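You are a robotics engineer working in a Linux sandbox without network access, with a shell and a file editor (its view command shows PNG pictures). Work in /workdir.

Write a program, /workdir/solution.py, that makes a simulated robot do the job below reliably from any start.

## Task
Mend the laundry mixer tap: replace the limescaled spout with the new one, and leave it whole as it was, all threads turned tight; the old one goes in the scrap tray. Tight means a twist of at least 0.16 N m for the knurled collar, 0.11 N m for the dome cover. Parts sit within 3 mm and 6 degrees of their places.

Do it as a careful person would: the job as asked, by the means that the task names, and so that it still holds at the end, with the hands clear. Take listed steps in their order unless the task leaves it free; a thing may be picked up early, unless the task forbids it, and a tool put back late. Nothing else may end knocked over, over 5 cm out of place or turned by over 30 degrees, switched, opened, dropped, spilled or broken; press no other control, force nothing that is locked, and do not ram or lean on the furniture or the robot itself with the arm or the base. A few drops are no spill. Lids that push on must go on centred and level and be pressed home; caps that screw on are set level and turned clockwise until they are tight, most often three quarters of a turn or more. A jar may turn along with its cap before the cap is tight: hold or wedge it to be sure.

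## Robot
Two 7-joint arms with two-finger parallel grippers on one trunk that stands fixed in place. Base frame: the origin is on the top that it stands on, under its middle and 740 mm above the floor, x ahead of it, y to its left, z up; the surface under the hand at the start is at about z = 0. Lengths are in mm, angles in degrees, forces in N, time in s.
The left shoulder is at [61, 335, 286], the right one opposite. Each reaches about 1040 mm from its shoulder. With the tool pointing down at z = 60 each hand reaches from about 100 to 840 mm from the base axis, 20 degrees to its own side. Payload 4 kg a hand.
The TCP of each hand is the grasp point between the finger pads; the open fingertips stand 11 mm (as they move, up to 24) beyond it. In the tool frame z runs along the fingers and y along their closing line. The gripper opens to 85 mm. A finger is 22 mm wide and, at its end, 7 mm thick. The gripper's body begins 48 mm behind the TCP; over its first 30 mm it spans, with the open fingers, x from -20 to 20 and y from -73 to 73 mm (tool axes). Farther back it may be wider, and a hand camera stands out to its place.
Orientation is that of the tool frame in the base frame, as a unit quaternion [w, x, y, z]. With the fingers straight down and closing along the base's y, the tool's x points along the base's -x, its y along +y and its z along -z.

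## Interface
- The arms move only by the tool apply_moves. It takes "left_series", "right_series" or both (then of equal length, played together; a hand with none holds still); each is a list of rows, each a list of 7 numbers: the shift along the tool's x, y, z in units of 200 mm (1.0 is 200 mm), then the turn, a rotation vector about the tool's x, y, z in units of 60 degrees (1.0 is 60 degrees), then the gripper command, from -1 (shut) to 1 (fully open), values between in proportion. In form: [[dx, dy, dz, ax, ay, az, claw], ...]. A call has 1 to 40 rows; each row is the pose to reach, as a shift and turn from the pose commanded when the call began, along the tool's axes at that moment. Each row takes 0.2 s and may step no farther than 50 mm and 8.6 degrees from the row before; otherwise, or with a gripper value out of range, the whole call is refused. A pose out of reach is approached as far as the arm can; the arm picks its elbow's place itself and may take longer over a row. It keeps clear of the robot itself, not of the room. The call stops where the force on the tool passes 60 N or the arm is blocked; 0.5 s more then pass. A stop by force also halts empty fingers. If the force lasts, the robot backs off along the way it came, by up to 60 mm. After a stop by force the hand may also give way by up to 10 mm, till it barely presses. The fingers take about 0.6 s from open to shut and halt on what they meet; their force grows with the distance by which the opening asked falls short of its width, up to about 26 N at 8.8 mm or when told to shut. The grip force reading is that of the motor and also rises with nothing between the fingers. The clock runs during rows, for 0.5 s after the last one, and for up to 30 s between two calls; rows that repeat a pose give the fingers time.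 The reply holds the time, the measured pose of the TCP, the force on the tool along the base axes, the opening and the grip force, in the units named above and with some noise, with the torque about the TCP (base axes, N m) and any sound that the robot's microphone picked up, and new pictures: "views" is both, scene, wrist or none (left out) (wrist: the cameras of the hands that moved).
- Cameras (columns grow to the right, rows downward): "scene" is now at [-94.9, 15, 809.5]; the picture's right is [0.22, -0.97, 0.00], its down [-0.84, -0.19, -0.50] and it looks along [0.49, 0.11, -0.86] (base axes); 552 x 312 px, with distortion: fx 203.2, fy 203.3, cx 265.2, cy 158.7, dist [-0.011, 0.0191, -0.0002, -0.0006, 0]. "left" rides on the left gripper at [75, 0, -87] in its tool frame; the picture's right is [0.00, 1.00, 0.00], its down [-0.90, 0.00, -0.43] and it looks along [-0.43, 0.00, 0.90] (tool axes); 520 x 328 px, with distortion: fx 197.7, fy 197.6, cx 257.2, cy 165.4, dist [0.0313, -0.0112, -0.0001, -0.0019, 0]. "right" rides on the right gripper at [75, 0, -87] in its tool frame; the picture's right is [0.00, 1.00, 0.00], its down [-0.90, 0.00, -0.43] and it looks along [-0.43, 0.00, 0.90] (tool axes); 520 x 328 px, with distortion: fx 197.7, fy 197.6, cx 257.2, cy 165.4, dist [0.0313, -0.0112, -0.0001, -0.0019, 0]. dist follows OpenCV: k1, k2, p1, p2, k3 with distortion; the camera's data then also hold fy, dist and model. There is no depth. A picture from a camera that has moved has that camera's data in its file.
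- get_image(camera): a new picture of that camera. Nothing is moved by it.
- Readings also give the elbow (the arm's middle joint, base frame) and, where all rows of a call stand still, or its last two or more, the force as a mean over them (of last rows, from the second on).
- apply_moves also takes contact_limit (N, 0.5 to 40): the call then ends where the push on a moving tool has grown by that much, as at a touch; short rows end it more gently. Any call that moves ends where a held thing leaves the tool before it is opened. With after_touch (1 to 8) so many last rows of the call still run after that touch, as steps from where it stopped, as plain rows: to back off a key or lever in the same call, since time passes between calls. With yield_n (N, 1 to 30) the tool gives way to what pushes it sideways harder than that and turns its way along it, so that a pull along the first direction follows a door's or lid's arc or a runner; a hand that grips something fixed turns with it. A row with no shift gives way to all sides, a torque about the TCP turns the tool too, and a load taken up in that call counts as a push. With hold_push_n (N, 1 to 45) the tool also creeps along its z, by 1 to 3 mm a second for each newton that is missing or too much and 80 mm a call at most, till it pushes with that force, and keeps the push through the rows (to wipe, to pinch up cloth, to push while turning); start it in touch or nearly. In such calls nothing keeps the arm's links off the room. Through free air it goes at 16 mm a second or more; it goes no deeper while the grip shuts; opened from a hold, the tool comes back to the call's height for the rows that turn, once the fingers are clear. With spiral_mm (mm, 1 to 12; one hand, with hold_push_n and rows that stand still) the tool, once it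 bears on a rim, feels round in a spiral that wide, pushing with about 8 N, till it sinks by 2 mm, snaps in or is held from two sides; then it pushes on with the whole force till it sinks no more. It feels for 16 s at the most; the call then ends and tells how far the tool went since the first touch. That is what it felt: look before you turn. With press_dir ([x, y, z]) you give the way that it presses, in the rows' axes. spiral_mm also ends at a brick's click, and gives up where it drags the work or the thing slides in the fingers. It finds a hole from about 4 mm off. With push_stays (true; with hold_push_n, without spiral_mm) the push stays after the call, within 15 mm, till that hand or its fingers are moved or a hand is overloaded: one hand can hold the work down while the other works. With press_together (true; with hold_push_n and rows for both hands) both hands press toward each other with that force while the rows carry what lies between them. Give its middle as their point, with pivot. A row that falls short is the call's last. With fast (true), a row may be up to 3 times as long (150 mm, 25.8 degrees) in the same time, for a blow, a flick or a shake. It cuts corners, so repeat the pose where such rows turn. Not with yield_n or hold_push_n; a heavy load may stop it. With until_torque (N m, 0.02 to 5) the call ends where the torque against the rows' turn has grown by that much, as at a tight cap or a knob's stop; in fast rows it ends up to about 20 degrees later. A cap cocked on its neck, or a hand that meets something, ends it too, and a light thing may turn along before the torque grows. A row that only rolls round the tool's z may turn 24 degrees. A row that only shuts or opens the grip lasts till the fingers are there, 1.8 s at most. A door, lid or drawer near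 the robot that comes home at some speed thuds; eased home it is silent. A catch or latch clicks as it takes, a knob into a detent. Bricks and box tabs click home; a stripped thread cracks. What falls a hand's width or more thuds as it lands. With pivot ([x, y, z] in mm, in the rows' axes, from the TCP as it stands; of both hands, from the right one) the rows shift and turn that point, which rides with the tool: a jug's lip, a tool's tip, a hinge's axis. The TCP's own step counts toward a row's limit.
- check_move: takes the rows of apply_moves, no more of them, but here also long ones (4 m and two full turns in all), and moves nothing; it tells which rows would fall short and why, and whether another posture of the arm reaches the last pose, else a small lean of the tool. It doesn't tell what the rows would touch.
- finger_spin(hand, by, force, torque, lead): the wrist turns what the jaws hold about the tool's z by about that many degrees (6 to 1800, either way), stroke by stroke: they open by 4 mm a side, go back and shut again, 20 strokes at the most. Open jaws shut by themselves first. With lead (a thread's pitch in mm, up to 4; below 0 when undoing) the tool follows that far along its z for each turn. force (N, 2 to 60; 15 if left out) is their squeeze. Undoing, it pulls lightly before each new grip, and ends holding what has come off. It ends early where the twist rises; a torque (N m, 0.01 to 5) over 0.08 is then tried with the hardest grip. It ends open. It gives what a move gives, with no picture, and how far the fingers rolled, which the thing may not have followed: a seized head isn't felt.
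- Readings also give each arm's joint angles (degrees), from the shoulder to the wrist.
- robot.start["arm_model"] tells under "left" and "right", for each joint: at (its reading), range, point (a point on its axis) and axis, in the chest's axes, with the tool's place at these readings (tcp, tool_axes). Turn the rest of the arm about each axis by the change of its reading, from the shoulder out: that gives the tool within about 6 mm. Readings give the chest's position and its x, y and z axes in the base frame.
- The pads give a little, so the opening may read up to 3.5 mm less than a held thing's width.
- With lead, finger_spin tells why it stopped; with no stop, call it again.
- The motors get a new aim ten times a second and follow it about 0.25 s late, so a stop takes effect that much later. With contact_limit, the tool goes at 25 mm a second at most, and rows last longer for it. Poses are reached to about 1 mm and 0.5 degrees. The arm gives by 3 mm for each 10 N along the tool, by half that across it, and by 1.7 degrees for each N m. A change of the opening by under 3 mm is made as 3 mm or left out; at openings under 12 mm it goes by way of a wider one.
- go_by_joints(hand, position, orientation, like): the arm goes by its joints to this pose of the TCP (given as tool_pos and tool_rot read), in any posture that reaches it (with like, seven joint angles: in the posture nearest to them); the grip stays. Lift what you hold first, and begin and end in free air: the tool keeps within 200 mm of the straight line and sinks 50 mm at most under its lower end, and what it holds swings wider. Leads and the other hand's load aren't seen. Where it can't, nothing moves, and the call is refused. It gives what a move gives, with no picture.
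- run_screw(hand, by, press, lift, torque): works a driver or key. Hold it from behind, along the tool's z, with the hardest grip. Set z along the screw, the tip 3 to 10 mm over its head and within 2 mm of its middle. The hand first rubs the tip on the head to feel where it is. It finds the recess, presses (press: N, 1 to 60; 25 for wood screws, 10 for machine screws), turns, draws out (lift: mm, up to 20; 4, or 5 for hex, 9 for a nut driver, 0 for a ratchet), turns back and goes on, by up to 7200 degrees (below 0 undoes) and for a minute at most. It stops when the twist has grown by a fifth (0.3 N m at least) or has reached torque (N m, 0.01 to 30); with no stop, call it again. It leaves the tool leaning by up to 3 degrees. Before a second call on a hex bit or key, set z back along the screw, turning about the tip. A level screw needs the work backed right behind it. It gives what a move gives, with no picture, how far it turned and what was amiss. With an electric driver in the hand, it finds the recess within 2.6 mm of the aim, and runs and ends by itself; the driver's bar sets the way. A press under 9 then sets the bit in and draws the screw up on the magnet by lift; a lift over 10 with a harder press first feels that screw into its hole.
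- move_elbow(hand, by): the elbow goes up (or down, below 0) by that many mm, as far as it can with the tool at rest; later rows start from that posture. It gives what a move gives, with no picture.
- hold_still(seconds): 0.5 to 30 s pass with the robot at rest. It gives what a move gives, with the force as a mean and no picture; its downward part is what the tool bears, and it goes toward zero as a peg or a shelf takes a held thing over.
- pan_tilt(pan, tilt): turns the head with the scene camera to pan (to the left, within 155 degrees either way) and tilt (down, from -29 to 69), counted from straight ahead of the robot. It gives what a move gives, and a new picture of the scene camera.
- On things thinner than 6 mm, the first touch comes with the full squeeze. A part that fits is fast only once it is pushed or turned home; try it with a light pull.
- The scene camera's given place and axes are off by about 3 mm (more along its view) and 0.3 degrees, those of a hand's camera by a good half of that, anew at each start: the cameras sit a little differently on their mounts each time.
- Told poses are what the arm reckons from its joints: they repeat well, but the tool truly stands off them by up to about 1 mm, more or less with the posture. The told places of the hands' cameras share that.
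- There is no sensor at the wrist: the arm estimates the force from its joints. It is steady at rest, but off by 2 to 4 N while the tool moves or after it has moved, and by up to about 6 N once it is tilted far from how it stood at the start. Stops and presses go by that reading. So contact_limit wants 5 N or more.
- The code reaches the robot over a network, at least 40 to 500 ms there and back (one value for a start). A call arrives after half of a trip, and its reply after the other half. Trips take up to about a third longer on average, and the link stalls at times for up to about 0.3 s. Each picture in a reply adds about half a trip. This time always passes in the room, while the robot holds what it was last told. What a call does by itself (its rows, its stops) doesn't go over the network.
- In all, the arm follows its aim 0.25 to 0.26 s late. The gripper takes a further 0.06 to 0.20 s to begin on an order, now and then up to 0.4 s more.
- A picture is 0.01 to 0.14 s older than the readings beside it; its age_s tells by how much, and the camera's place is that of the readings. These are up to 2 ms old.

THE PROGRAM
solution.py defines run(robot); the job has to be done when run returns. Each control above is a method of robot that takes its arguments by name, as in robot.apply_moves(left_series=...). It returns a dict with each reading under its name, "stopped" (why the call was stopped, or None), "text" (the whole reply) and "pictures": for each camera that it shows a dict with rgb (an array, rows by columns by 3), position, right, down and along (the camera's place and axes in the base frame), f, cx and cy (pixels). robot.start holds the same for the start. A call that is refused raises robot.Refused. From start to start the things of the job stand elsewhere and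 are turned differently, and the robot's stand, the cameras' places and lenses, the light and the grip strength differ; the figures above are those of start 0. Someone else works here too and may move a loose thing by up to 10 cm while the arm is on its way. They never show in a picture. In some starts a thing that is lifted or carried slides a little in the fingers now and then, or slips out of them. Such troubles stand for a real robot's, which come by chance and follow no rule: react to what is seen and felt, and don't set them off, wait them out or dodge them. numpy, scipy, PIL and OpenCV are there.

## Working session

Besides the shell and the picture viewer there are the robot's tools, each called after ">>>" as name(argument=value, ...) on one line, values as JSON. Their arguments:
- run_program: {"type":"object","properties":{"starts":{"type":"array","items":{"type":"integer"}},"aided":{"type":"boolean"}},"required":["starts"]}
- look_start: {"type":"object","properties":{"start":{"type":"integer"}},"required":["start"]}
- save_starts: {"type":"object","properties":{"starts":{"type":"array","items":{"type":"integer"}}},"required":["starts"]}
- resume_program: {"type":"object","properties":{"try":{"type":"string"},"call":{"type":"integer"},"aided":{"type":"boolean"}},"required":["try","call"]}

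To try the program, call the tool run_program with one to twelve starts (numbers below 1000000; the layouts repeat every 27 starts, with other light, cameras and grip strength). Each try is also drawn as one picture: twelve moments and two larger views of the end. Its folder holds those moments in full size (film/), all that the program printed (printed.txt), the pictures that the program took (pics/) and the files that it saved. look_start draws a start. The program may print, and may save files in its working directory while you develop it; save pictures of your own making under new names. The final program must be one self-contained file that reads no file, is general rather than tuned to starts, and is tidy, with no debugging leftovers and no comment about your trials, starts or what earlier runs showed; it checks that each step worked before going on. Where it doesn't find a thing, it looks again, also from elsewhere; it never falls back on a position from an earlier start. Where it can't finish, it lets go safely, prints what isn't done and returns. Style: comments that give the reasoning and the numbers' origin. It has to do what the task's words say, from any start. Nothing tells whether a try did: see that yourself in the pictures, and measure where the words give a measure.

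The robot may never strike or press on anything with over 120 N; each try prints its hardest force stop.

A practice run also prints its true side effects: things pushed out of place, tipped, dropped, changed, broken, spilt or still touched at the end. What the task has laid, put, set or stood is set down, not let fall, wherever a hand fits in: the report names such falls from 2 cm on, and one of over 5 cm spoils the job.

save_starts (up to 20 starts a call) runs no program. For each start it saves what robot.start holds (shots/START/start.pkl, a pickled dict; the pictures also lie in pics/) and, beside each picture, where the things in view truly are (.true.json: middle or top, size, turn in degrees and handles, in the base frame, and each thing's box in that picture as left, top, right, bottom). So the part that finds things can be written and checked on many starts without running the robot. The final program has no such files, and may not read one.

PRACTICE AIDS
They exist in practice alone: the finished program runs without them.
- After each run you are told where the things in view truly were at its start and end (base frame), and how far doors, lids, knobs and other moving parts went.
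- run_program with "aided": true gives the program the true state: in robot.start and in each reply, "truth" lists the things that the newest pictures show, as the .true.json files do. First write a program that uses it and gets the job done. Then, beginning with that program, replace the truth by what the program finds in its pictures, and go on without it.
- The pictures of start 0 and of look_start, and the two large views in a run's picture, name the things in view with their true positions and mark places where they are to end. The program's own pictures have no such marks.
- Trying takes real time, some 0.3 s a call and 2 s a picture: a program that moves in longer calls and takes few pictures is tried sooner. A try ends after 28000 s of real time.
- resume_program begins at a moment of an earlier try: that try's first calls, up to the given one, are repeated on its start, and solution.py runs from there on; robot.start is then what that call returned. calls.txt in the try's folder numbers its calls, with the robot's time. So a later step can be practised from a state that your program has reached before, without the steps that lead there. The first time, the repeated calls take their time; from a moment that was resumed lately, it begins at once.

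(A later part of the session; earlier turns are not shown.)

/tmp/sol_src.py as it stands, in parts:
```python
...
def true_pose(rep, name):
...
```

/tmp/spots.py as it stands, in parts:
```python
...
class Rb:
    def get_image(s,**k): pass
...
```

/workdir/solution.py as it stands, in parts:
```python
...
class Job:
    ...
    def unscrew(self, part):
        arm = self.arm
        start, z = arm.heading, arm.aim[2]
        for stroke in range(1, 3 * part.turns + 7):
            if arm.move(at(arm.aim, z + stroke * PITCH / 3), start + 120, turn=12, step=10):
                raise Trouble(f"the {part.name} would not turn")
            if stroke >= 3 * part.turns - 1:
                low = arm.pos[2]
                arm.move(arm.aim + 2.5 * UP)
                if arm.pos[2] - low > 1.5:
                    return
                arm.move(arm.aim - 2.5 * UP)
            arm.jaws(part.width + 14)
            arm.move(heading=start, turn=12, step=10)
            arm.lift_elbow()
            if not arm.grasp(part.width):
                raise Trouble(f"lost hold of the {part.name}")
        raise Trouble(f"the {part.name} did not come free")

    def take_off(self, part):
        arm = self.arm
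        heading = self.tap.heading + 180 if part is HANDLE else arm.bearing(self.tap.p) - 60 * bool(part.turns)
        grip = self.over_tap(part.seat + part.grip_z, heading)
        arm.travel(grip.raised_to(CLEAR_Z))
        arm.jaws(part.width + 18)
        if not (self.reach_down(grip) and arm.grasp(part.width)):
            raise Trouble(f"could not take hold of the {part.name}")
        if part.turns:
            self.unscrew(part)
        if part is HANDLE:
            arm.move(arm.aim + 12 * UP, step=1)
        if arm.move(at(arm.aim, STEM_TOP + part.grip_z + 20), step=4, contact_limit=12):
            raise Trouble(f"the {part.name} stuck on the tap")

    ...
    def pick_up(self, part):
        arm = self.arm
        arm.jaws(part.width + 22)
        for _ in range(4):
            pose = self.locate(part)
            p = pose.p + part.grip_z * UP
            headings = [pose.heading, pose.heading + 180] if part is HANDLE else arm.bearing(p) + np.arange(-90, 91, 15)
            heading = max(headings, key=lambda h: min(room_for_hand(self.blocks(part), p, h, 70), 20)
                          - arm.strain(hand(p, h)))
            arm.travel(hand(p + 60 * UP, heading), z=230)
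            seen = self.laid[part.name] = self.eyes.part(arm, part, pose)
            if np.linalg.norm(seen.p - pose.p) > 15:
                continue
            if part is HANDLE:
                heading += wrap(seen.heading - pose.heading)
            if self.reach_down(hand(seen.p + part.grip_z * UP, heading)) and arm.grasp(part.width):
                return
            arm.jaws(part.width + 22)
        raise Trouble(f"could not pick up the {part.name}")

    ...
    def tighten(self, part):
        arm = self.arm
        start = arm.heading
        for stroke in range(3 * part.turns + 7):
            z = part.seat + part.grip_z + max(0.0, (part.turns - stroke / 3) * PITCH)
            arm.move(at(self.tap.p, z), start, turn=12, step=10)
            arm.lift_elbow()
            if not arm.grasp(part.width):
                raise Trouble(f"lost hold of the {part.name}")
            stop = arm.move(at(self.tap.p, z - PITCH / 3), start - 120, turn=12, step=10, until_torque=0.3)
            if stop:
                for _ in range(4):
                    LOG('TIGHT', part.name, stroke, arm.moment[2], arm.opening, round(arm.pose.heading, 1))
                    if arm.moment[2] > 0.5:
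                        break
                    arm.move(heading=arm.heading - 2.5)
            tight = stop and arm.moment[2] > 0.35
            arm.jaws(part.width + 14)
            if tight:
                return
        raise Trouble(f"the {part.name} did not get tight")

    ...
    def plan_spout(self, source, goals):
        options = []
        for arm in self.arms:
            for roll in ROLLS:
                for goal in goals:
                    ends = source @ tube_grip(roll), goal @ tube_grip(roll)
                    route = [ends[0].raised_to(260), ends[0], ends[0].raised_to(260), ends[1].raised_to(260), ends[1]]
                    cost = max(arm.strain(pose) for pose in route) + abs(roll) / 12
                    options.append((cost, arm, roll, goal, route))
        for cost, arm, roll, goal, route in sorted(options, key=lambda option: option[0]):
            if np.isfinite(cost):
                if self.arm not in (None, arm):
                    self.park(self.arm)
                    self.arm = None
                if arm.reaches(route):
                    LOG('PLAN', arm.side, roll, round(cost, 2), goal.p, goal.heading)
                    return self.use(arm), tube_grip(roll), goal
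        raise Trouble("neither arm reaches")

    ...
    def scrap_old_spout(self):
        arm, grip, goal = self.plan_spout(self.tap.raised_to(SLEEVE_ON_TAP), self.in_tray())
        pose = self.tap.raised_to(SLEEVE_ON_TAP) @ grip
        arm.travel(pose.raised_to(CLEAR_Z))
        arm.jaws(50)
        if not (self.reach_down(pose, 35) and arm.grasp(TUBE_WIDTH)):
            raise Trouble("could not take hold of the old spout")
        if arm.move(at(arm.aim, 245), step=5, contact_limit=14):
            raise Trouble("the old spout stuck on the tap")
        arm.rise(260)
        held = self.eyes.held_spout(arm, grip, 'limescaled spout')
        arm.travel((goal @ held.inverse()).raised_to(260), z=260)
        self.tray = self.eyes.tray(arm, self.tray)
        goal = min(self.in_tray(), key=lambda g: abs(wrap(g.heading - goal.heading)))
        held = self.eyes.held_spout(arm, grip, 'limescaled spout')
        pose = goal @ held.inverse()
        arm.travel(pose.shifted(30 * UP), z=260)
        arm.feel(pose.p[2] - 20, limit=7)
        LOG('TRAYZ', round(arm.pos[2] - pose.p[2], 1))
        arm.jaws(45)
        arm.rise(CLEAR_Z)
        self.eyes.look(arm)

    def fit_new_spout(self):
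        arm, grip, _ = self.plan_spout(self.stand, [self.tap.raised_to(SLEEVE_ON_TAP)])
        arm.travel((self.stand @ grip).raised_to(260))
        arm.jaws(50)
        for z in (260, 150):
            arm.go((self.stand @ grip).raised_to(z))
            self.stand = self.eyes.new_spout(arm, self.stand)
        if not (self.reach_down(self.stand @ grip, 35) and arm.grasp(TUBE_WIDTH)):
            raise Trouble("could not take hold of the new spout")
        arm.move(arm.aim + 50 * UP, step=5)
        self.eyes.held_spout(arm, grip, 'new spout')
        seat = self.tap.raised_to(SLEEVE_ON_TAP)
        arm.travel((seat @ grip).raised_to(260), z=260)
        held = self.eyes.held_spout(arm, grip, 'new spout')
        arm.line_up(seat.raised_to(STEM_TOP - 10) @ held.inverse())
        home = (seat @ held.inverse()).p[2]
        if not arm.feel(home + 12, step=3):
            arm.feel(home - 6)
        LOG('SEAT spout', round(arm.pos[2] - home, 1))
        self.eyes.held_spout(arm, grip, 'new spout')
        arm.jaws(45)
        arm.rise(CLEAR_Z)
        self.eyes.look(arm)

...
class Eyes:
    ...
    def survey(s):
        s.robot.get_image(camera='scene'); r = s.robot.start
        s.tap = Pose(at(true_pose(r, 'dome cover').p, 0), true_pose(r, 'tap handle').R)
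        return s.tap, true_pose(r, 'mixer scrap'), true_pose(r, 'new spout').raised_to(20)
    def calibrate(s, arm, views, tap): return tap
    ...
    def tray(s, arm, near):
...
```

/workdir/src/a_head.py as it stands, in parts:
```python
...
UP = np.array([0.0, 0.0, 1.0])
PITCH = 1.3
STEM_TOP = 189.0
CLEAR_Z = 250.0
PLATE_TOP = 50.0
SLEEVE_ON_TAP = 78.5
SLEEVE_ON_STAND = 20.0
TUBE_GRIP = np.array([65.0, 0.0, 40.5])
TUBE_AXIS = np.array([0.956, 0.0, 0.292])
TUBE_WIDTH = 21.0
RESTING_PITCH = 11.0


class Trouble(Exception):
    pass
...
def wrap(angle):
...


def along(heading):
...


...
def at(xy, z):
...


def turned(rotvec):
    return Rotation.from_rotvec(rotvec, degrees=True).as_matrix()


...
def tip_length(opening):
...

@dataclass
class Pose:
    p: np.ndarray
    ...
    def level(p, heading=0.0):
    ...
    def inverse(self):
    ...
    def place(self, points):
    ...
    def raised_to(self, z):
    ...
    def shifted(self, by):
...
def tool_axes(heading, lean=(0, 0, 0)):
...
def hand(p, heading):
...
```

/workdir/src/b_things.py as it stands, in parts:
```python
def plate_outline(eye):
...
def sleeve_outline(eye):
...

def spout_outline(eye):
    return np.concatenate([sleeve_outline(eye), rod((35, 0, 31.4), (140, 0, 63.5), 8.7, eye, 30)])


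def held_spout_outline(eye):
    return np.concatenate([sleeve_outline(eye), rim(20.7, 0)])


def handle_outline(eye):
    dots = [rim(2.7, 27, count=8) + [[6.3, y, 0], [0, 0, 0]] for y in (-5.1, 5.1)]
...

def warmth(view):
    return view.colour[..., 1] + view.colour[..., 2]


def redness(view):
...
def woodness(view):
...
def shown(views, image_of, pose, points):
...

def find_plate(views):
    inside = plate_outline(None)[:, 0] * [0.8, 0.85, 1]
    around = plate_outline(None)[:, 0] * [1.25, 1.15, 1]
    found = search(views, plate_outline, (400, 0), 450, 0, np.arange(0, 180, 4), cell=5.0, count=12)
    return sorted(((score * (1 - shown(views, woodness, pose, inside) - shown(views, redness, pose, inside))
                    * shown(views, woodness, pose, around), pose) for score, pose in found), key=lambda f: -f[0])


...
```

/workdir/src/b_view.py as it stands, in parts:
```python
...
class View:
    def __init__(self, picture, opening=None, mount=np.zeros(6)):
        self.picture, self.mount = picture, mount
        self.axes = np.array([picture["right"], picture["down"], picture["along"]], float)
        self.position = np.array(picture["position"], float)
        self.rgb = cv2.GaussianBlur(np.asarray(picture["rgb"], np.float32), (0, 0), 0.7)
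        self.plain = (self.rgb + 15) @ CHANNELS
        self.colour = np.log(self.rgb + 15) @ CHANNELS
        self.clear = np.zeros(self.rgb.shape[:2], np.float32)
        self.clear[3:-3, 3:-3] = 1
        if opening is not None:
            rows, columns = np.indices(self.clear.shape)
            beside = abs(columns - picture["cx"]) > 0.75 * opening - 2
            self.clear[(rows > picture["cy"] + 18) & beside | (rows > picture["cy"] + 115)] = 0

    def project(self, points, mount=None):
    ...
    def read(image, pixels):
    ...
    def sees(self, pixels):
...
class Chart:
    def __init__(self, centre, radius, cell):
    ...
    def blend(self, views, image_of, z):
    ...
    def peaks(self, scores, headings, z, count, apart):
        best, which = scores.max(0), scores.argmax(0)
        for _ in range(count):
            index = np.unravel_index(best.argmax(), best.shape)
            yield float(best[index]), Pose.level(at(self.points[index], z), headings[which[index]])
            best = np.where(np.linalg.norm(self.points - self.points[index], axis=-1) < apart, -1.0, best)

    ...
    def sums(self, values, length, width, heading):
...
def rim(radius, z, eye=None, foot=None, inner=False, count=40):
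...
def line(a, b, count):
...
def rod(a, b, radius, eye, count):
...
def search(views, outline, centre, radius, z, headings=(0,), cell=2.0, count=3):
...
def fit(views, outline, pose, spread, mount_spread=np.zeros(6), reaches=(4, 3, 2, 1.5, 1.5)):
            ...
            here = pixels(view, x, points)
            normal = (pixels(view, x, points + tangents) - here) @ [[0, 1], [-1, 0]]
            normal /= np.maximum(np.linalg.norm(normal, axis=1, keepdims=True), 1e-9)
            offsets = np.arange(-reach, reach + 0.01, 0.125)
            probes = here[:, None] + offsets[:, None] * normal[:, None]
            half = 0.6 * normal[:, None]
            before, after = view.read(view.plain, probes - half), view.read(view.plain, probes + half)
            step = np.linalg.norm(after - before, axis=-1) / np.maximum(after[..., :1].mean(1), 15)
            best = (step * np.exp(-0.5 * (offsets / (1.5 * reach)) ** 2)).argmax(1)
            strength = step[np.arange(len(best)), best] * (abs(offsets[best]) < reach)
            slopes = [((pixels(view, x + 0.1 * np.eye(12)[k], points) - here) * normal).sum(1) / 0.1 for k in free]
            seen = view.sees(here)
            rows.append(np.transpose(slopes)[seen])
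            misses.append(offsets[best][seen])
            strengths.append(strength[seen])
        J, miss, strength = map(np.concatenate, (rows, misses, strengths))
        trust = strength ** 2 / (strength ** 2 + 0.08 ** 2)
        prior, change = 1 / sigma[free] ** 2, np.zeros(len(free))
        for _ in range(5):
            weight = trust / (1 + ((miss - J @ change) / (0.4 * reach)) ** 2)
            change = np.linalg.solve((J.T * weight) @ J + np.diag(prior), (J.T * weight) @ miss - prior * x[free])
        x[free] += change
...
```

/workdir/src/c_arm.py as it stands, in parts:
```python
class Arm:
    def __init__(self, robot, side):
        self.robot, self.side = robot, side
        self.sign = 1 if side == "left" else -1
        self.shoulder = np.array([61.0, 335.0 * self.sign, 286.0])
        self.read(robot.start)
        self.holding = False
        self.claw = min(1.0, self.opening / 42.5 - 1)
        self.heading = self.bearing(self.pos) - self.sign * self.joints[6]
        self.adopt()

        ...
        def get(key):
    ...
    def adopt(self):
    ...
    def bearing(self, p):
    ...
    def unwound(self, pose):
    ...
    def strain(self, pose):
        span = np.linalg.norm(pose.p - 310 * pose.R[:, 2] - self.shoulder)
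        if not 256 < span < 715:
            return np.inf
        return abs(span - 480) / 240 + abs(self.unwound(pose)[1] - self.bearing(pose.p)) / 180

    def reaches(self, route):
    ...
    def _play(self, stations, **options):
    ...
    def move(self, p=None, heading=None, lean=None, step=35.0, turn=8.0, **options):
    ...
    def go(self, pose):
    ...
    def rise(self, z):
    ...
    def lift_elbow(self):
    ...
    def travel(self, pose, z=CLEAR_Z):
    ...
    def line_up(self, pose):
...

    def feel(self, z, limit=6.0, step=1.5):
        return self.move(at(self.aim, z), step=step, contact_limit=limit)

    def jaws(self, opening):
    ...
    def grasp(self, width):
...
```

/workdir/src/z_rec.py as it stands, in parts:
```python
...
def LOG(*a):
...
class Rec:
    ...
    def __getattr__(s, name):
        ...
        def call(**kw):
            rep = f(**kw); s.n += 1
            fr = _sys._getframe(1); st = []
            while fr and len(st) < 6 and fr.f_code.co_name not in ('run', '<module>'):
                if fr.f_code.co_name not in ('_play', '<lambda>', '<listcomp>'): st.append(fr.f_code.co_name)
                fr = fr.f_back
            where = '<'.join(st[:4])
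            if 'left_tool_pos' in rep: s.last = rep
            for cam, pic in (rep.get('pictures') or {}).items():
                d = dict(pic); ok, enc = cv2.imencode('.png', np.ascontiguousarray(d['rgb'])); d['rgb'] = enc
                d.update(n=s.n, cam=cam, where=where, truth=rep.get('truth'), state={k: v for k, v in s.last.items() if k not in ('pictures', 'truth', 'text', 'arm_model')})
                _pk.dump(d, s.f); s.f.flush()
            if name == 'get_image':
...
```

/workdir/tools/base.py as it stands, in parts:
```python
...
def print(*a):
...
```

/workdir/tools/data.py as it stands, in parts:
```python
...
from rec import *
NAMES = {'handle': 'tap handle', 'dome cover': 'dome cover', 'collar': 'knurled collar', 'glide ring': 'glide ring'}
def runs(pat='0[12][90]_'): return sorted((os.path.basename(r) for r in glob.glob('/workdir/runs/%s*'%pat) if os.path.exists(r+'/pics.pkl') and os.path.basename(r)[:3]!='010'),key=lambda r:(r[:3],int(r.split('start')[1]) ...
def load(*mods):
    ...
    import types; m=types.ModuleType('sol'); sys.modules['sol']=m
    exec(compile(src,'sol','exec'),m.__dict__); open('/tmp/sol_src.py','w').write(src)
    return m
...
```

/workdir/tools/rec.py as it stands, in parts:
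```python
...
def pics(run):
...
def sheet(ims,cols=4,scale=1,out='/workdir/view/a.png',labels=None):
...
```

```bash
cd /workdir && cp -r src src_v1 && python - <<'EOF'
s=open('src/a_head.py').read()
i=s.index('@dataclass\nclass Part:')
s=s[:i]+'''def camera_over(p, z, heading):
    return hand(at(p, z) - CAMERA_OFFSET * along(heading), heading)


'''
s=s.replace('RESTING_PITCH = 11.0\n','RESTING_PITCH = 11.0\nCAMERA_OFFSET = 75.0\nSLIDE = 9.0\n')
open('src/a_head.py','w').write(s)

s=open('src/b_view.py').read()
s=s.replace('''    def __init__(self, picture, opening=None, mount=np.zeros(6)):''','''    def __init__(self, picture, opening=None, mount=np.zeros(6)):''')
open('src/b_view.py','w').write(s)

s=open('src/b_things.py').read()
s=s.replace('''def held_spout_outline(eye):
    return np.concatenate([sleeve_outline(eye), rim(20.7, 0)])


''','')
s=s.replace('''def spout_outline(eye):
    return np.concatenate([sleeve_outline(eye), rod((35, 0, 31.4), (140, 0, 63.5), 8.7, eye, 30)])
''','''def tube_outline(eye):
    return rod((35, 0, 31.4), (140, 0, 63.5), 8.7, eye, 30)


def spout_outline(eye):
    return np.concatenate([sleeve_outline(eye), tube_outline(eye)])
''')
s=s.replace('''def warmth(view):''','''@dataclass(eq=False)
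class Part:
    name: str
    width: float
    height: float
    seat: float
    margin: float
    turns: int
    outline: object
    looks: tuple

    @property
    def grip_z(self):
        return self.margin + tip_length(self.width)


HANDLE = Part("handle", 45.0, 28.0, 171.0, 4.0, 0, handle_outline, ((0.0, -0.26), (0.1, -0.37), (0.3, -0.41)))
DOME = Part("dome cover", 48.0, 18.0, 151.0, 2.0, 2, dome_outline, ((0.0, -0.13), (0.0, -0.36), (-0.7, -0.16)))
COLLAR = Part("collar", 47.0, 12.0, 139.0, 1.5, 3, collar_outline, ((-0.1, 0.44), (-0.4, 0.05), (-0.2, 0.0)))
RING = Part("glide ring", 50.0, 8.0, 130.5, 1.2, 0, ring_outline, ((-0.6, -0.3), (-0.3, 0.0), (-0.1, 0.0)))
PARTS = (HANDLE, DOME, COLLAR, RING)


def warmth(view):''')
i=s.index('def find_plate')
s=s[:i]+'''def stands_out(views, pose, inside, around):
    return ((1 - shown(views, woodness, pose, inside) - shown(views, redness, pose, inside))
            * shown(views, woodness, pose, around))


def find_plate(views):
    border = plate_outline(None)[:, 0]
    found = search(views, plate_outline, (400, 0), 450, 0, np.arange(0, 180, 4), cell=5.0, count=12)
    score, pose = best((score * stands_out(views, pose, border * [0.8, 0.85, 1], border * [1.25, 1.15, 1]), pose)
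                       for score, pose in found)
    LOG('PLATE', round(score, 2), pose)
    return pose if score > 0.25 else None


def find_tray(views, centre, radius):
    chart, headings = Chart(centre, radius + 160, 4.0), np.arange(0, 180, 3)
    evidence = chart.blend(views, lambda view: redness(view) - woodness(view), 18)
    scores = np.array([chart.sums(evidence, 270, 160, heading) / (270 * 160) for heading in headings])
    score, pose = next(chart.peaks(scores, headings, TRAY_FLOOR, 1, 0))
    LOG('TRAY', round(score, 2), pose)
    return pose if score > 0.5 else None


def find_spout(views, centre, radius):
    tube = line((40, 0, 43), (130, 0, 70), 10)[:, 0]
    board = np.concatenate([line((30, y, 0), (130, y, 0), 10)[:, 0] for y in (-30, 30)])
    found = search(views, spout_outline, centre, radius, SLEEVE_ON_STAND, np.arange(0, 360, 4), cell=2.5, count=6)
    score, pose = best((score * (0.4 + 0.6 * stands_out(views, pose, tube, board)), pose) for score, pose in found)
    LOG('SPOUT', round(score, 2), pose)
    return pose if score > 0.35 else None


def likeness(view, part, pose):
    def colour(radius, z):
        return np.median(view.read(view.colour, view.project(pose.place(rim(radius, z)[:, 0]))), axis=0)[[0, 2]]

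    table = colour(36, 0)
    found = [colour(radius, part.height * 0.8) - table for radius in (22, 15, 6)]
    return np.exp(-0.5 * (((np.array(found) - part.looks) / [0.8, 0.22]) ** 2).sum())


def find_part(view, part, centre, radius):
    headings = np.arange(0, 360, 4) if part is HANDLE else (0,)
    found = search([view], part.outline, centre, radius, 0, headings, cell=1.5, count=8)
    score, pose = best((score * likeness(view, part, pose), pose) for score, pose in found)
    LOG('FIND', part.name, round(score, 2), pose)
    return pose if score > 0.2 else None


'''
open('src/b_things.py','w').write(s)
s=open('src/a_head.py').read()
s=s.replace('SLEEVE_ON_TAP =','TRAY_FLOOR = 4.0\nSLEEVE_ON_TAP =')
s=s.replace('''def turned(rotvec):''','''def best(options):
    return max(options, key=lambda option: option[0])


def turned(rotvec):''')
open('src/a_head.py','w').write(s)
s=open('src/b_view.py').read()
s=s.replace("best, which = scores.max(0), scores.argmax(0)","top, which = scores.max(0), scores.argmax(0)").replace("index = np.unravel_index(best.argmax(), best.shape)","index = np.unravel_index(top.argmax(), top.shape)").replace("yield float(best[index])","yield float(top[index])").replace("best = np.where(np.linalg.norm(self.points - self.points[index], axis=-1) < apart, -1.0, best)","top = np.where(np.linalg.norm(self.points - self.points[index], axis=-1) < apart, -1.0, top)")
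s=s.replace("best = (step *","peak = (step *").replace("step[np.arange(len(best)), best] * (abs(offsets[best]) < reach)","step[np.arange(len(peak)), peak] * (abs(offsets[peak]) < reach)").replace("offsets[best][seen]","offsets[peak][seen]")
open('src/b_view.py','w').write(s)
s=open('tools/data.py').read()
s=s.replace("exec(compile","m.LOGS=[]; m.LOG=lambda *a: m.LOGS.append(a)\n    exec(compile")
open('tools/data.py','w').write(s)
EOF
cat > /tmp/t10.py <<'EOF'
import sys,time; sys.path.insert(0,'/workdir/tools')
from data import *
S=load('a_head.py','b_view.py','b_things.py')
M=pickle.load(open('/tmp/mounts.pkl','rb'))
good={};bad={}
for r in runs():
    for p in pics(r):
        if 'part<locate' not in p['where']: continue
        v=S.View(p,70,mount=M[r,p['cam']])
        c=v.position+v.axes[2]/-v.axes[2][2]*v.position[2]*1; c=S.at(v.position*0.4+c*0.6,0)
        for part in S.PARTS:
            T=S.true_pose(p,NAMES[part.name])
            if T is not None and T.p[2]>5: T=None
            hs=np.arange(0,360,4) if part is S.HANDLE else (0,)
            f=S.search([v],part.outline,c,170,0,hs,cell=1.5,count=8)
            vis=T is not None and abs(T.p-c)[:2].max()<165 and v.sees(v.project(T.place(part.outline(None)[:,0]))).all()
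            hit=0
            for s,P in f:
                l=S.likeness(v,part,P)
                if T is not None and np.linalg.norm(P.p-T.p)<6:
                    hit=1
                    if vis: good.setdefault(part.name,[]).append((round(s*l,2),round(s,2),round(l,2),r,p['n']))
                elif T is None or np.linalg.norm(P.p-T.p)>25: bad.setdefault(part.name,[]).append((round(s*l,2),round(s,2),round(l,2),r,p['n'],np.round(P.p[:2])))
            if vis and not hit: print('MISS',part.name,r,p['n'])
for k in good:
    print(k,len(good[k])); print('  worst true',[tuple(map(str,x)) for x in sorted(good[k])[:5]]); print('  best false',[tuple(map(str,x)) for x in sorted(bad[k],key=lambda x:-x[0])[:5]])
EOF
time python /tmp/t10.py
```

```text
dome cover 27
  worst true [('0.35', '0.67', '0.52', '020_start28', '212'), ('0.41', '0.72', '0.58', '020_start28', '305'), ('0.61', '0.84', '0.73', '019_start17', '230'), ('0.64', '0.78', '0.82', '020_start2', '302'), ('0.68', '0.74', '0.92', '020_start26', '219')]
  best false [('0.26', '0.56', '0.47', '020_start38', '218', '[567.  65.]'), ('0.21', '0.47', '0.44', '020_start15', '232', '[456. 163.]'), ('0.2', '0.31', '0.63', '020_start28', '236', '[448. 405.]'), ('0.19', '0.28', '0.67', '020_start14', '367', '[425. 297.]'), ('0.18', '0.28', '0.64', '020_start26', '308', '[501. 134.]')]
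collar 26
  worst true [('0.38', '0.81', '0.48', '020_start9', '220'), ('0.43', '0.86', '0.5', '020_start21', '213'), ('0.44', '0.78', '0.57', '020_start14', '221'), ('0.46', '0.77', '0.6', '020_start28', '212'), ('0.67', '0.82', '0.82', '020_start26', '219')]
  best false [('0.13', '0.73', '0.17', '020_start38', '311', '[391. 233.]'), ('0.11', '0.68', '0.16', '020_start38', '242', '[399. 214.]'), ('0.1', '0.63', '0.16', '020_start38', '373', '[396. 246.]'), ('0.09', '0.66', '0.14', '020_start5', '372', '[312. 184.]'), ('0.09', '0.6', '0.14', '020_start14', '367', '[201. 321.]')]
glide ring 14
  worst true [('0.51', '0.87', '0.59', '020_start28', '212'), ('0.73', '0.75', '0.97', '019_start10', '215'), ('0.73', '0.76', '0.97', '020_start14', '221'), ('0.74', '0.8', '0.93', '020_start8', '214'), ('0.74', '0.89', '0.83', '020_start9', '220')]
  best false [('0.15', '0.6', '0.25', '020_start26', '359', '[393. 195.]'), ('0.14', '0.34', '0.42', '020_start2', '214', '[423. 162.]'), ('0.14', '0.59', '0.23', '020_start14', '367', '[200. 324.]'), ('0.14', '0.3', '0.46', '020_start38', '242', '[434. 298.]'), ('0.14', '0.34', '0.42', '020_start38', '311', '[491. 189.]')]
handle 33
  worst true [('0.45', '0.68', '0.66', '020_start28', '305'), ('0.47', '0.78', '0.6', '020_start8', '305'), ('0.49', '0.67', '0.73', '020_start9', '366'), ('0.49', '0.69', '0.71', '020_start28', '361'), ('0.51', '0.67', '0.76', '020_start28', '236')]
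  best false [('0.22', '0.31', '0.7', '020_start5', '224', '[394. 210.]'), ('0.22', '0.35', '0.63', '020_start5', '248', '[401. 204.]'), ('0.21', '0.31', '0.69', '019_start17', '230', '[352. 150.]'), ('0.21', '0.32', '0.66', '020_start5', '212', '[402. 209.]'), ('0.21', '0.33', '0.65', '020_start15', '232', '[444. 315.]')]
real	0m35.720s
user	0m35.572s
sys	0m0.736s
```

```bash
cd /workdir && sed -i 's/return pose if score > 0.2 else None/return pose if score > 0.27 else None/' src/b_things.py && python - <<'EOF'
s=open('src/c_arm.py').read()
s=s.replace('''        self.holding = False
        self.claw = min(''','''        self.holding = False
        self.mount, self.axis = np.zeros(6), None
        self.claw = min(''')
s=s.replace('''        if not 256 < span < 715:
            return np.inf
        return abs(span - 480) / 240 + abs(self.unwound(pose)[1] - self.bearing(pose.p)) / 180
''','''        roll = abs(self.unwound(pose)[1] - self.bearing(pose.p))
        return abs(span - 480) / 240 + roll / 180 if 256 < span < 715 and roll < 168 else np.inf
''')
s=s.replace('''    def feel(self, z, limit=6.0, step=1.5):
        return self.move(at(self.aim, z), step=step, contact_limit=limit)
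''','''    def lower(self, z, step=2.0):
        for _ in range(12):
            before = self.pos[2]
            if not self.move(at(self.aim, z), step=step, contact_limit=7) or before - self.pos[2] < 1:
                break
            step = min(step, 2.0)
        self.aim[2] = self.pos[2]
        return self.pos[2]

    def wriggle(self):
        self._play([(self.aim, self.heading, self.lean)] * 2, hold_push_n=10, spiral_mm=3,
                   press_dir=list(self.R.T @ -UP))
        self.adopt()

    def look(self):
        return View(self.robot.get_image(camera=self.side)["pictures"][self.side], self.opening, self.mount)
''')
open('src/c_arm.py','w').write(s)
EOF
cat > src/d_job.py <<'EOF'
@dataclass
class Block:
    pose: Pose
    back: float
    front: float
    half_width: float
    top: float

    def distance(self, points):
        local = (points - self.pose.p) @ self.pose.R
        dx = np.maximum(np.maximum(self.back - local[..., 0], local[..., 0] - self.front), 0)
        return np.hypot(dx, np.maximum(abs(local[..., 1]) - self.half_width, 0))


class Clutter:
    top = 270.0

    def __init__(self, views, centre, known):
        self.chart = Chart(centre, 600, 5.0)
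        covered = self.chart.blend(views, woodness, 0) < 0.45
        covered &= np.min([block.distance(self.chart.points) for block in known], axis=0) > 30
        covered = cv2.morphologyEx(covered.astype(np.uint8), cv2.MORPH_OPEN, np.ones((4, 4)))
        self.room = cv2.distanceTransform(1 - covered, cv2.DIST_L2, 5) * self.chart.cell

    def distance(self, points):
        cells = (points - self.chart.points[0, 0])[..., 1::-1] / self.chart.cell
        return View.read(self.room, cells.reshape(-1, 2)).reshape(points.shape[:-1])


def room_for_hand(blocks, points, heading, opening=70):
    discs = [(0, 0, 45, 60), (75, 0, 30, 60)]
    for side in (-1, 1):
        discs += [(0, side * (opening / 2 + 4), 12, -25), (0, side * (opening / 2 + 15), 14, 10),
                  (0, side * 53, 22, 35)]
    room = np.full(points.shape[:-1], 100.0)
    for x, y, radius, underside in discs:
        centres = points + tool_axes(heading) @ [x, y, 0]
        for block in blocks:
            below = points[..., 2] + underside < block.top + 5
            room = np.where(below, np.minimum(room, block.distance(centres) - radius), room)
    return room


def footprint(part, pose):
    if part is HANDLE:
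        return Block(pose, -23, 98, 23, pose.p[2] + 40)
    return Block(pose, -25, 25, 25, pose.p[2] + part.height)


def tube_grip(roll):
    R = tool_axes(180) @ turned(roll * TUBE_AXIS)
    return Pose(TUBE_GRIP - 9 * R[:, 2], R)


ROLLS = (0, 6, -6, 12, -12, 18, -18, 24, -24)


class Job:
    def __init__(self, robot):
        self.robot = robot
        self.arms = [Arm(robot, "left"), Arm(robot, "right")]
        self.arm = None
        self.tap = self.tray = self.stand = self.clutter = None
        self.spots, self.laid = {}, {}

    # ---- finding the way about

    def park(self, arm):
        place = np.array([300.0, 440.0 * arm.sign, 420.0])
        arm.travel(hand(place, arm.bearing(place)), z=max(arm.aim[2], 330))

    def use(self, arm):
        if self.arm not in (None, arm):
            self.park(self.arm)
        self.arm = arm
        if arm.axis is not None:
            self.tap = Pose(arm.axis, self.tap.R)
        elif self.laid:
            self.sight_stem()
        return arm

    def circle(self, centre, z, turns):
        arm, views = self.arm, []
        arm.rise(z)
        for turn in turns:
            arm.go(camera_over(centre, z, arm.bearing(centre) + turn))
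            views.append(arm.look())
        return views

    def fit_plate(self, views, plate):
        plate, support, mount = fit(views, plate_outline, plate, [20, 20, 0, 0, 0, 10], [1.5, 1.5, 2.5, .2, .2, .2],
                                    reaches=(10, 6, 3, 2, 1.5, 1.5))
        LOG('FITPLATE', round(support, 2), plate, np.round(mount, 2))
        if support < 0.45:
            return None
        self.arm.mount += mount
        return plate

    def sight_stem(self):
        for z in (260, 240):
            views = self.circle(self.tap.p, z, (-120, 0, 120))
            start = self.fit_plate(views, self.tap) or self.tap
            tap, support, mount = fit(views, stem_outline, Pose(start.p, self.tap.R), [2, 2, 0, 0, 0, 0],
                                      [1, 1, 0, 0, 0, 0], reaches=(3, 2, 1.5, 1.5))
            LOG('STEM', self.arm.side, round(support, 2), tap, np.round(mount, 2))
            if support > 0.55:
                self.tap, self.arm.axis = tap, tap.p
                self.arm.mount += mount
                return
        raise Trouble("cannot see the tap's stem")

    def overviews(self):
        yield View(self.robot.get_image(camera="scene")["pictures"]["scene"])
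        for pan, tilt in ((0, 60), (35, 55), (-35, 55), (0, 40)):
            yield View(self.robot.pan_tilt(pan=pan, tilt=tilt)["pictures"]["scene"])

    def survey(self):
        for arm in self.arms:
            self.park(arm)
        for overview in self.overviews():
            plate = find_plate([overview])
            if plate is None:
                continue
            self.use(min(self.arms, key=lambda arm: np.linalg.norm(arm.shoulder - plate.p)))
            views = self.circle(plate.p, 350, (-135, -45, 45, 135))
            plate = self.fit_plate(views, plate)
            if plate is not None:
                break
            self.park(self.arm)
        else:
            raise Trouble("cannot find the tap")
        _, lever = search(views, handle_outline, plate.p, 2, HANDLE.seat, (plate.heading, plate.heading + 180))[0]
        self.tap = Pose(plate.p, lever.R)
        LOG('TAP', round(_, 2), self.tap)
        views.append(overview)
        self.tray = find_tray(views, self.tap.p, 450) or self.hunt("scrap tray", find_tray, self.tap.p)
        self.stand = find_spout(views, self.tap.p, 400) or self.hunt("new spout", find_spout, self.tap.p)
        self.clutter = Clutter(views, self.tap.p, self.blocks())

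    def hunt(self, name, find, near):
        steps = np.arange(-450, 451, 150.0)
        places = sorted((near + [x, y, 0] for x in steps for y in steps), key=lambda p: np.linalg.norm(p - near))
        for place in places:
            poses = {arm: hand(at(place, 300) - 20 * along(arm.bearing(place)), arm.bearing(place)) for arm in self.arms}
            arm = min(self.arms, key=lambda arm: arm.strain(poses[arm]) - 2 * (arm is self.arm))
            if np.isfinite(arm.strain(poses[arm])) and place[0] > 150:
                self.use(arm).travel(poses[arm], z=300)
                found = find([arm.look()], place, 160)
                if found is not None:
                    return found
        raise Trouble(f"cannot find the {name}")

    def blocks(self, without=None):
        blocks = [Block(self.tap, -75, 75, 105, PLATE_TOP), Block(self.tap, -25, 182, 25, 210),
                  Block(self.tray, -135, 135, 80, 28), Block(self.stand, -45, 182, 40, 25),
                  Block(self.stand, -25, 182, 20, 100)]
        blocks += [footprint(part, pose) for part, pose in self.laid.items() if part is not without]
        return blocks + [self.clutter] * bool(self.clutter)

    def choose_spots(self, arm):
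        steps = np.arange(-450, 451, 10.0)
        points = self.tap.place(np.stack(np.meshgrid(steps, steps, [0.0]), -1).reshape(-1, 3))
        reach = np.linalg.norm((points - arm.shoulder)[:, :2], axis=1)
        points, reach = points[(reach > 280) & (reach < 670)], reach[(reach > 280) & (reach < 670)]
        bearings = np.array([arm.bearing(p) for p in points])
        effort = np.linalg.norm(points - self.tap.p, axis=1) + 3 * np.maximum(abs(reach - 470) - 120, 0)
        blocks, spots = self.blocks(), {}
        total = 300 * arm.strain(hand(at(self.tap.p, 200), self.tap.heading + 180))
        for part in PARTS:
            room = np.min([room_for_hand(blocks, points + part.grip_z * UP, h) for h in range(0, 360, 45)], axis=0)
            options = []
            for heading in range(0, 360, 30) if part is HANDLE else (0,):
                cost, free = effort, room
                if part is HANDLE:
                    turn = abs(wrap(heading + 180 - bearings))
                    cost = np.where(turn < 100, cost + 0.3 * turn, np.inf)
                    free = np.min([room] + [b.distance(points + 85 * along(heading)) - 30 for b in blocks], axis=0)
                cost = np.where(free > 3, cost + 8 * np.maximum(25 - free, 0), np.inf)
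                options.append((-cost.min(), Pose.level(points[cost.argmin()], heading)))
            gain, spots[part] = best(options)
            blocks.append(footprint(part, spots[part]))
            total -= gain
        return total, spots

    # ---- the small parts

    def over_tap(self, z, heading):
        return hand(at(self.tap.p, z), heading)

    def reach_down(self, pose, lead=20.0):
        self.arm.line_up(pose.shifted(lead * UP))
        return self.arm.lower(pose.p[2], step=4) < pose.p[2] + 1.5

    def slide_on(self, home):
        for _ in range(3):
            gap = self.arm.lower(home - 8, step=3) - home
            LOG('SEAT', round(gap, 1), np.round(self.arm.force, 1))
            if gap < SLIDE:
                return True
            self.arm.wriggle()
        return self.arm.pos[2] - home < SLIDE

    def unscrew(self, part):
        arm = self.arm
        start, z = arm.heading, arm.aim[2]
        for stroke in range(1, 3 * part.turns + 7):
            if arm.move(at(arm.aim, z + stroke * PITCH / 3), start + 120, turn=12, step=10):
                raise Trouble(f"the {part.name} would not turn")
            if stroke >= 3 * part.turns - 1:
                low = arm.pos[2]
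                arm.move(arm.aim + 2.5 * UP)
                if arm.pos[2] - low > 1.5:
                    return
                arm.move(arm.aim - 2.5 * UP)
            arm.jaws(part.width + 14)
            arm.move(heading=start, turn=12, step=10)
            arm.lift_elbow()
            if not arm.grasp(part.width):
                raise Trouble(f"lost hold of the {part.name}")
        raise Trouble(f"the {part.name} did not come free")

    def take_off(self, part):
        arm = self.arm
        heading = self.tap.heading + 180 if part is HANDLE else arm.bearing(self.tap.p) - 60 * bool(part.turns)
        grip = self.over_tap(part.seat + part.grip_z, heading)
        arm.travel(grip.raised_to(CLEAR_Z))
        arm.jaws(part.width + 18)
        if not (self.reach_down(grip) and arm.grasp(part.width)):
            raise Trouble(f"could not take hold of the {part.name}")
        if part.turns:
            self.unscrew(part)
        if part is HANDLE:
            arm.move(arm.aim + 12 * UP, step=1)
        if arm.move(at(arm.aim, STEM_TOP + part.grip_z + 20), step=4, contact_limit=14):
            raise Trouble(f"the {part.name} stuck on the tap")

    def lay_down(self, part):
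        arm, spot = self.arm, self.spots[part]
        heading = spot.heading + 180 if part is HANDLE else arm.bearing(spot.p)
        arm.travel(hand(at(spot.p, part.grip_z + 25), heading), z=STEM_TOP + part.grip_z + 20)
        gap = arm.lower(part.grip_z - 8) - part.grip_z
        LOG('LAID', part.name, round(gap, 1))
        arm.jaws(part.width + 18)
        self.laid[part] = spot
        arm.rise(100)

    def grip_heading(self, part, pose):
        arm, blocks, p = self.arm, self.blocks(without=part), pose.p + part.grip_z * UP
        headings = [pose.heading + 180] if part is HANDLE else arm.bearing(p) + np.arange(-120, 121, 15)

        def merit(heading):
            poses = hand(p, heading), camera_over(p, p[2] + 90, heading)
            return min(min(room_for_hand(blocks, q.p, heading), 20) - arm.strain(q) for q in poses)

        return max(headings, key=merit)

    def pick_up(self, part):
        def find(views, centre, radius):
            return find_part(views[0], part, centre, radius)

        for _ in range(5):
            pose = self.laid[part] = self.hunt(part.name, find, self.laid[part].p)
            arm, heading = self.arm, self.grip_heading(part, pose)
            arm.jaws(part.width + 22)
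            arm.travel(camera_over(pose.p, part.grip_z + 90, heading))
            view = arm.look()
            seen = find_part(view, part, pose.p, 12)
            if seen is None:
                continue
            pose, support, _ = fit([view], part.outline, seen, [2, 2, 0, 0, 0, 3 * (part is HANDLE)], reaches=(3, 2, 1.5))
            LOG('NADIR', part.name, round(support, 2), pose)
            grip = hand(pose.p + part.grip_z * UP, pose.heading + 180 if part is HANDLE else heading)
            arm.go(grip.shifted(90 * UP))
            arm.go(grip.shifted(45 * UP))
            seen = find_part(arm.look(), part, pose.p, 12)
            if seen is None or np.linalg.norm(seen.p - pose.p) > 6:
                continue
            if self.reach_down(grip) and arm.grasp(part.width):
                arm.rise(100)
                return
            arm.jaws(part.width + 22)
        raise Trouble(f"could not pick up the {part.name}")

    def put_on(self, part):
        arm = self.arm
        heading = self.tap.heading + 180 if part is HANDLE else arm.bearing(self.tap.p) + 60 * bool(part.turns)
        high = STEM_TOP + part.grip_z + 20
        arm.travel(self.over_tap(high, heading), z=high)
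        arm.line_up(self.over_tap(high - 11, heading))
        DEV(self, part.name)
        if not self.slide_on(part.seat + part.grip_z + part.turns * PITCH):
            raise Trouble(f"the {part.name} would not go on")
        arm.jaws(part.width + 14)
        del self.laid[part]

    def tighten(self, part):
        arm = self.arm
        start = arm.bearing(self.tap.p) + 60
        for stroke in range(3 * part.turns + 7):
            z = part.seat + part.grip_z + max(0.0, (part.turns - stroke / 3) * PITCH)
            arm.move(at(self.tap.p, z), arm.heading + wrap(start - arm.heading), turn=12, step=10)
            arm.lift_elbow()
            if not arm.grasp(part.width):
                raise Trouble(f"lost hold of the {part.name}")
            end, twists = arm.heading - 120, [0.0]
            if arm.move(at(self.tap.p, z - PITCH / 3), end, turn=12, step=10, until_torque=0.3):
                while twists[-1] < 0.55 and len(twists) < 12 and arm.heading > end - 20:
                    arm.move(heading=arm.heading - 4)
                    twists.append(arm.moment[2])
                LOG('TIGHT', part.name, stroke, np.round(twists, 2), round(arm.heading - end))
            arm.jaws(part.width + 14)
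            if twists[-1] >= 0.55 or len(twists) > 8 and np.median(twists) > 0.35:
                return
        raise Trouble(f"the {part.name} did not get tight")

    def press_home(self):
        arm = self.arm
        arm.rise(CLEAR_Z)
        arm.jaws(0)
        arm.line_up(self.over_tap(235, arm.heading))
        arm.lower(210)
        touch = arm.pos[2]
        for _ in range(14):
            arm.move(arm.aim - 1.5 * UP)
            if "snap" in arm.text or arm.force[2] > 40:
                break
        LOG('SNAP', arm.force, touch, arm.pos, "snap" in arm.text)
        arm.rise(300)
        arm.jaws(85)

    # ---- the spouts

    def plan_spout(self, source, goals):
        options = []
        for arm in self.arms:
            for roll in ROLLS:
                for goal in goals:
                    ends = source @ tube_grip(roll), goal @ tube_grip(roll)
                    route = [ends[0].raised_to(260), ends[0], ends[0].raised_to(260), ends[1].raised_to(260), ends[1]]
                    cost = max(arm.strain(pose) for pose in route) + abs(roll) / 12 - 0.3 * (arm is self.arm)
                    options.append((cost, arm, roll, goal, route))
        for cost, arm, roll, goal, route in sorted(options, key=lambda option: option[0]):
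            if np.isfinite(cost):
                if self.arm not in (None, arm):
                    self.park(self.arm)
                    self.arm = None
                if arm.reaches(route):
                    LOG('PLAN', arm.side, roll, round(cost, 2), goal)
                    return self.use(arm), tube_grip(roll), goal
        raise Trouble("neither arm reaches")

    def on_tap(self, turn=0.0):
        return Pose.level(at(self.tap.p, SLEEVE_ON_TAP), self.tap.heading + turn)

    def in_tray(self):
        rest = Pose(np.array([-78.0, 0.0, 9.0]), turned([0, RESTING_PITCH, 0]))
        return [self.tray @ Pose.level([0, 0, 0], end) @ rest for end in (0, 180)]

    def take_tube(self, pose):
        self.arm.jaws(50)
        return self.reach_down(pose, 35) and self.arm.grasp(TUBE_WIDTH)

    def scrap_old_spout(self):
        arm, grip, goal = self.plan_spout(self.on_tap(), self.in_tray())
        arm.travel((self.on_tap() @ grip).raised_to(CLEAR_Z))
        if not self.take_tube(self.on_tap() @ grip):
            raise Trouble("could not take hold of the old spout")
        if arm.move(at(arm.aim, 245), step=5, contact_limit=14):
            raise Trouble("the old spout stuck on the tap")
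        arm.travel((goal @ grip).raised_to(260), z=260)
        self.tray = find_tray([arm.look(), next(self.overviews())], self.tray.p, 130) or self.tray
        pose = min(self.in_tray(), key=lambda g: abs(wrap(g.heading - goal.heading))) @ grip
        arm.travel(pose.shifted(35 * UP), z=260)
        gap = arm.lower(pose.p[2] - 15) - pose.p[2]
        LOG('TRAYZ', round(gap, 1))
        arm.jaws(45)
        arm.rise(CLEAR_Z)

    def held_spout(self, grip):
        view, expected = self.arm.look(), self.arm.pose @ grip.inverse()
        _, pose = best(search([view], sleeve_outline, expected.p, 6, expected.p[2] + dz, cell=0.5)[0]
                       for dz in range(-12, 7, 2))
        pose, support, _ = fit([view], sleeve_outline, Pose(pose.p, expected.R), [1, 1, 2, 0, 0, 0], reaches=(3, 2, 1.5))
        LOG('SLEEVE', round(_ is None or support, 2), np.round((expected.inverse() @ pose).p, 1))
        return pose.inverse() @ self.arm.pose if support > 0.45 else grip

    def fit_new_spout(self):
        arm, grip, _ = self.plan_spout(self.stand, [self.on_tap()])
        for z in (260, 150):
            arm.travel((self.stand @ grip).raised_to(z), z=260 if z == 260 else 0)
            view = arm.look()
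            found = find_spout([view], self.stand.p, 110)
            self.stand, support, _ = fit([view], spout_outline, found, [3, 3, 0, 0, 0, 3])
            LOG('NEW', round(support, 2), self.stand)
        if not self.take_tube(self.stand @ grip):
            raise Trouble("could not take hold of the new spout")
        arm.move(arm.aim + 50 * UP, step=5)
        self.held_spout(grip)
        seat = self.on_tap(1.5)
        arm.travel((seat @ grip).raised_to(260), z=260)
        grip = self.held_spout(grip)
        arm.line_up(seat.raised_to(STEM_TOP - 10) @ grip)
        DEV(self, 'new spout')
        if not self.slide_on((seat @ grip).p[2]):
            raise Trouble("the new spout would not go on")
        arm.jaws(45)
        arm.rise(CLEAR_Z)

    def spout_turn(self):
        self.arm.travel(camera_over(self.tap.p, CLEAR_Z, self.tap.heading + 180))
        pose, support, _ = fit([self.arm.look()], tube_outline, self.on_tap(), [0, 0, 0, 0, 0, 5], reaches=(8, 5, 3, 2, 1.5))
        LOG('TURN', round(support, 2), round(wrap(pose.heading - self.tap.heading), 1))
        DEV(self, 'new spout')

    def do(self):
        self.survey()
        (cost, self.spots), worker = min(((self.choose_spots(arm), arm) for arm in self.arms), key=lambda o: o[0][0])
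        LOG('SPOTS', worker.side, round(cost), {k.name: v for k, v in self.spots.items()})
        for part in PARTS:
            self.use(worker)
            self.take_off(part)
            self.lay_down(part)
        self.scrap_old_spout()
        self.fit_new_spout()
        for part in PARTS[::-1]:
            self.use(worker)
            if part is HANDLE:
                self.spout_turn()
            self.pick_up(part)
            self.put_on(part)
            if part.turns:
                self.tighten(part)
        self.press_home()
        self.arm.look()
        self.park(self.arm)


EOF
cat > src/x_dev.py <<'EOF'
NAMES = {'handle': 'tap handle', 'dome cover': 'dome cover', 'collar': 'knurled collar', 'glide ring': 'glide ring'}
def true_pose(rep, name):
    for t in rep.get('truth') or []:
        if t['name'] == name:
            c = np.array(t.get('centre', t.get('top')), float); d = t['yaw'] - 90
            off = {'tap handle': (38, 0, 19.5), 'new spout': (78, 0, 39), 'limescaled spout': (78, 0, 39), 'dome cover': (0, 0, 9), 'knurled collar': (0, 0, 6), 'glide ring': (0, 0, 4)}.get(name, (0, 0, 4))
            R = turned(d * UP)
            if 'spout' in name or 'handle' in name: R = R @ turned([0, t['tilt'], 0])
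            P = Pose(c - R @ off, R); P.info = t
            return P
Pose.__repr__ = lambda s: '(%.1f %.1f %.1f h%.1f)' % (*s.p, s.heading)
def DEV(job, name):
    rep = job.robot.get_image(camera=job.arm.side)
    P = true_pose(rep, NAMES.get(name, name))
    if P is not None:
        tap = true_pose(job.robot.start, 'dome cover'); h = true_pose(job.robot.start, 'tap handle').heading
        LOG('TRUE', name, np.round(P.p - at(tap.p, 0), 1), 'turn', round(wrap(P.heading - h), 1), 'tilt', P.info['tilt'])
def run(robot):
    robot = Rec(robot)
    for n in ('dome cover', 'tap handle', 'new spout', 'mixer scrap'): LOG('TRUE', n, true_pose(robot.start, n))
    job = Job(robot)
    try: job.do()
    except Trouble as e:
        LOG('TROUBLE', repr(e)); print('TROUBLE', repr(e))
        robot.hold_still(seconds=2)
        for c in ('scene', 'left', 'right'): rep = robot.get_image(camera=c); LOG([(t['name'], t.get('centre'), t['yaw'], t.get('tilt')) for t in rep.get('truth') or []])
EOF
cat > mk <<'EOF'
#!/bin/bash
cd /workdir; cat src/a_head.py src/b_view.py src/b_things.py src/c_arm.py src/d_job.py src/z_rec.py src/x_dev.py "$@" > solution.py; python -c "
import ast;ast.parse(open('/workdir/solution.py').read())"; python -m pyflakes solution.py 2>/dev/null
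EOF
chmod +x mk; ./mk
cat > /tmp/spots2.py <<'EOF'
import sys,time; sys.path.insert(0,'/workdir/tools')
from data import *
S=load('a_head.py','b_view.py','b_things.py','c_arm.py','d_job.py')
class R: pass
ims=[];lab=[]
for r in runs():
    ps=pics(r); st=pickle.load(open(f'/workdir/runs/{r}/start.pkl','rb')); rb=R(); rb.start=st
    j=S.Job(rb); j.tap=S.Pose(S.at(S.true_pose(st,'dome cover').p,0),S.true_pose(st,'tap handle').R)
    vs=[S.View(p,85) for p in ps if 'calibrate<use<do' in p['where']][:4]+[S.View(ps[0])]
    t=time.time(); S.LOGS.clear()
    j.tray=S.find_tray(vs,j.tap.p,450); j.stand=S.find_spout(vs,j.tap.p,400); j.clutter=S.Clutter(vs,j.tap.p,j.blocks())
    res=[j.choose_spots(a) for a in j.arms]
    print(r,'%.1fs'%(time.time()-t),[l[1] for l in S.LOGS],np.round(j.tray.p-S.true_pose(st,'mixer scrap').p),np.round(j.stand.p-S.true_pose(st,'new spout').p),[round(x[0],0) for x in res])
    ch=S.Chart(j.tap.p,500,3); rgb=np.uint8(np.dstack([ch.blend(vs,lambda v:v.rgb[...,k],0) for k in (2,1,0)])).copy()
    rgb[j.clutter.distance(ch.points[::2,::2]).repeat(2,0).repeat(2,1)[:333,:333]<1]//=3
    c,sp=min(res,key=lambda x:x[0])
    for part,P in sp.items():
        u=lambda q:tuple(int(x) for x in ((q-ch.points[0,0])[1::-1]/3))
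        cv2.circle(rgb,u(P.p),8,(0,255,0) if res[0][0]==c else (255,0,0),1)
        if part is S.HANDLE: cv2.line(rgb,u(P.p),u(P.place([98,0,0])),(0,255,0),2)
    ims.append(rgb[::-1,::-1]); lab.append(r[4:])
sheet(ims,5,labels=lab)
EOF
python /tmp/spots2.py
```

```text
019_start10 2.7s [0.97, 0.39] [ 1. -1.  4.] [-7. -3.  0.] [np.float64(inf), np.float64(1232.0)]
019_start17 2.7s [0.95, 0.47] [ 2. -3.  4.] [1. 1. 0.] [np.float64(1417.0), np.float64(1111.0)]
020_start2 2.6s [0.98, 0.65] [-1.  1.  4.] [ 1.  0. -0.] [np.float64(1404.0), np.float64(1276.0)]
020_start5 2.6s [0.99, 0.54] [2. 3. 4.] [3. 1. 0.] [np.float64(1275.0), np.float64(1333.0)]
020_start8 2.4s [0.98, 0.56] [ 2. -1.  4.] [3. 3. 0.] [np.float64(1513.0), np.float64(1278.0)]
020_start9 2.4s [0.95, 0.54] [1. 2. 4.] [ 1.  1. -0.] [np.float64(1250.0), np.float64(1572.0)]
020_start14 2.5s [0.99, 0.56] [2. 5. 4.] [3. 3. 0.] [np.float64(1143.0), np.float64(1379.0)]
020_start15 2.4s [0.97, 0.63] [-4. -1.  4.] [0. 1. 0.] [np.float64(1560.0), np.float64(1707.0)]
020_start21 2.4s [0.96, 0.6] [ 0. -2.  4.] [-1.  1.  0.] [np.float64(1408.0), np.float64(1104.0)]
020_start24 2.5s [0.98, 0.62] [4. 4. 4.] [ 1. -0.  0.] [np.float64(1297.0), np.float64(1661.0)]
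020_start26 2.4s [0.98, 0.51] [-1.  0.  4.] [ 2. -1.  0.] [np.float64(1511.0), np.float64(1227.0)]
020_start28 2.4s [0.97, 0.59] [-1.  0.  4.] [ 3. -1.  0.] [np.float64(1219.0), np.float64(1543.0)]
020_start33 2.4s [0.97, 0.57] [0. 1. 4.] [ 1. -0. -0.] [np.float64(1368.0), np.float64(1174.0)]
020_start38 2.4s [0.97, 0.58] [2. 2. 4.] [-0. -1. -0.] [np.float64(1291.0), np.float64(1357.0)]
```

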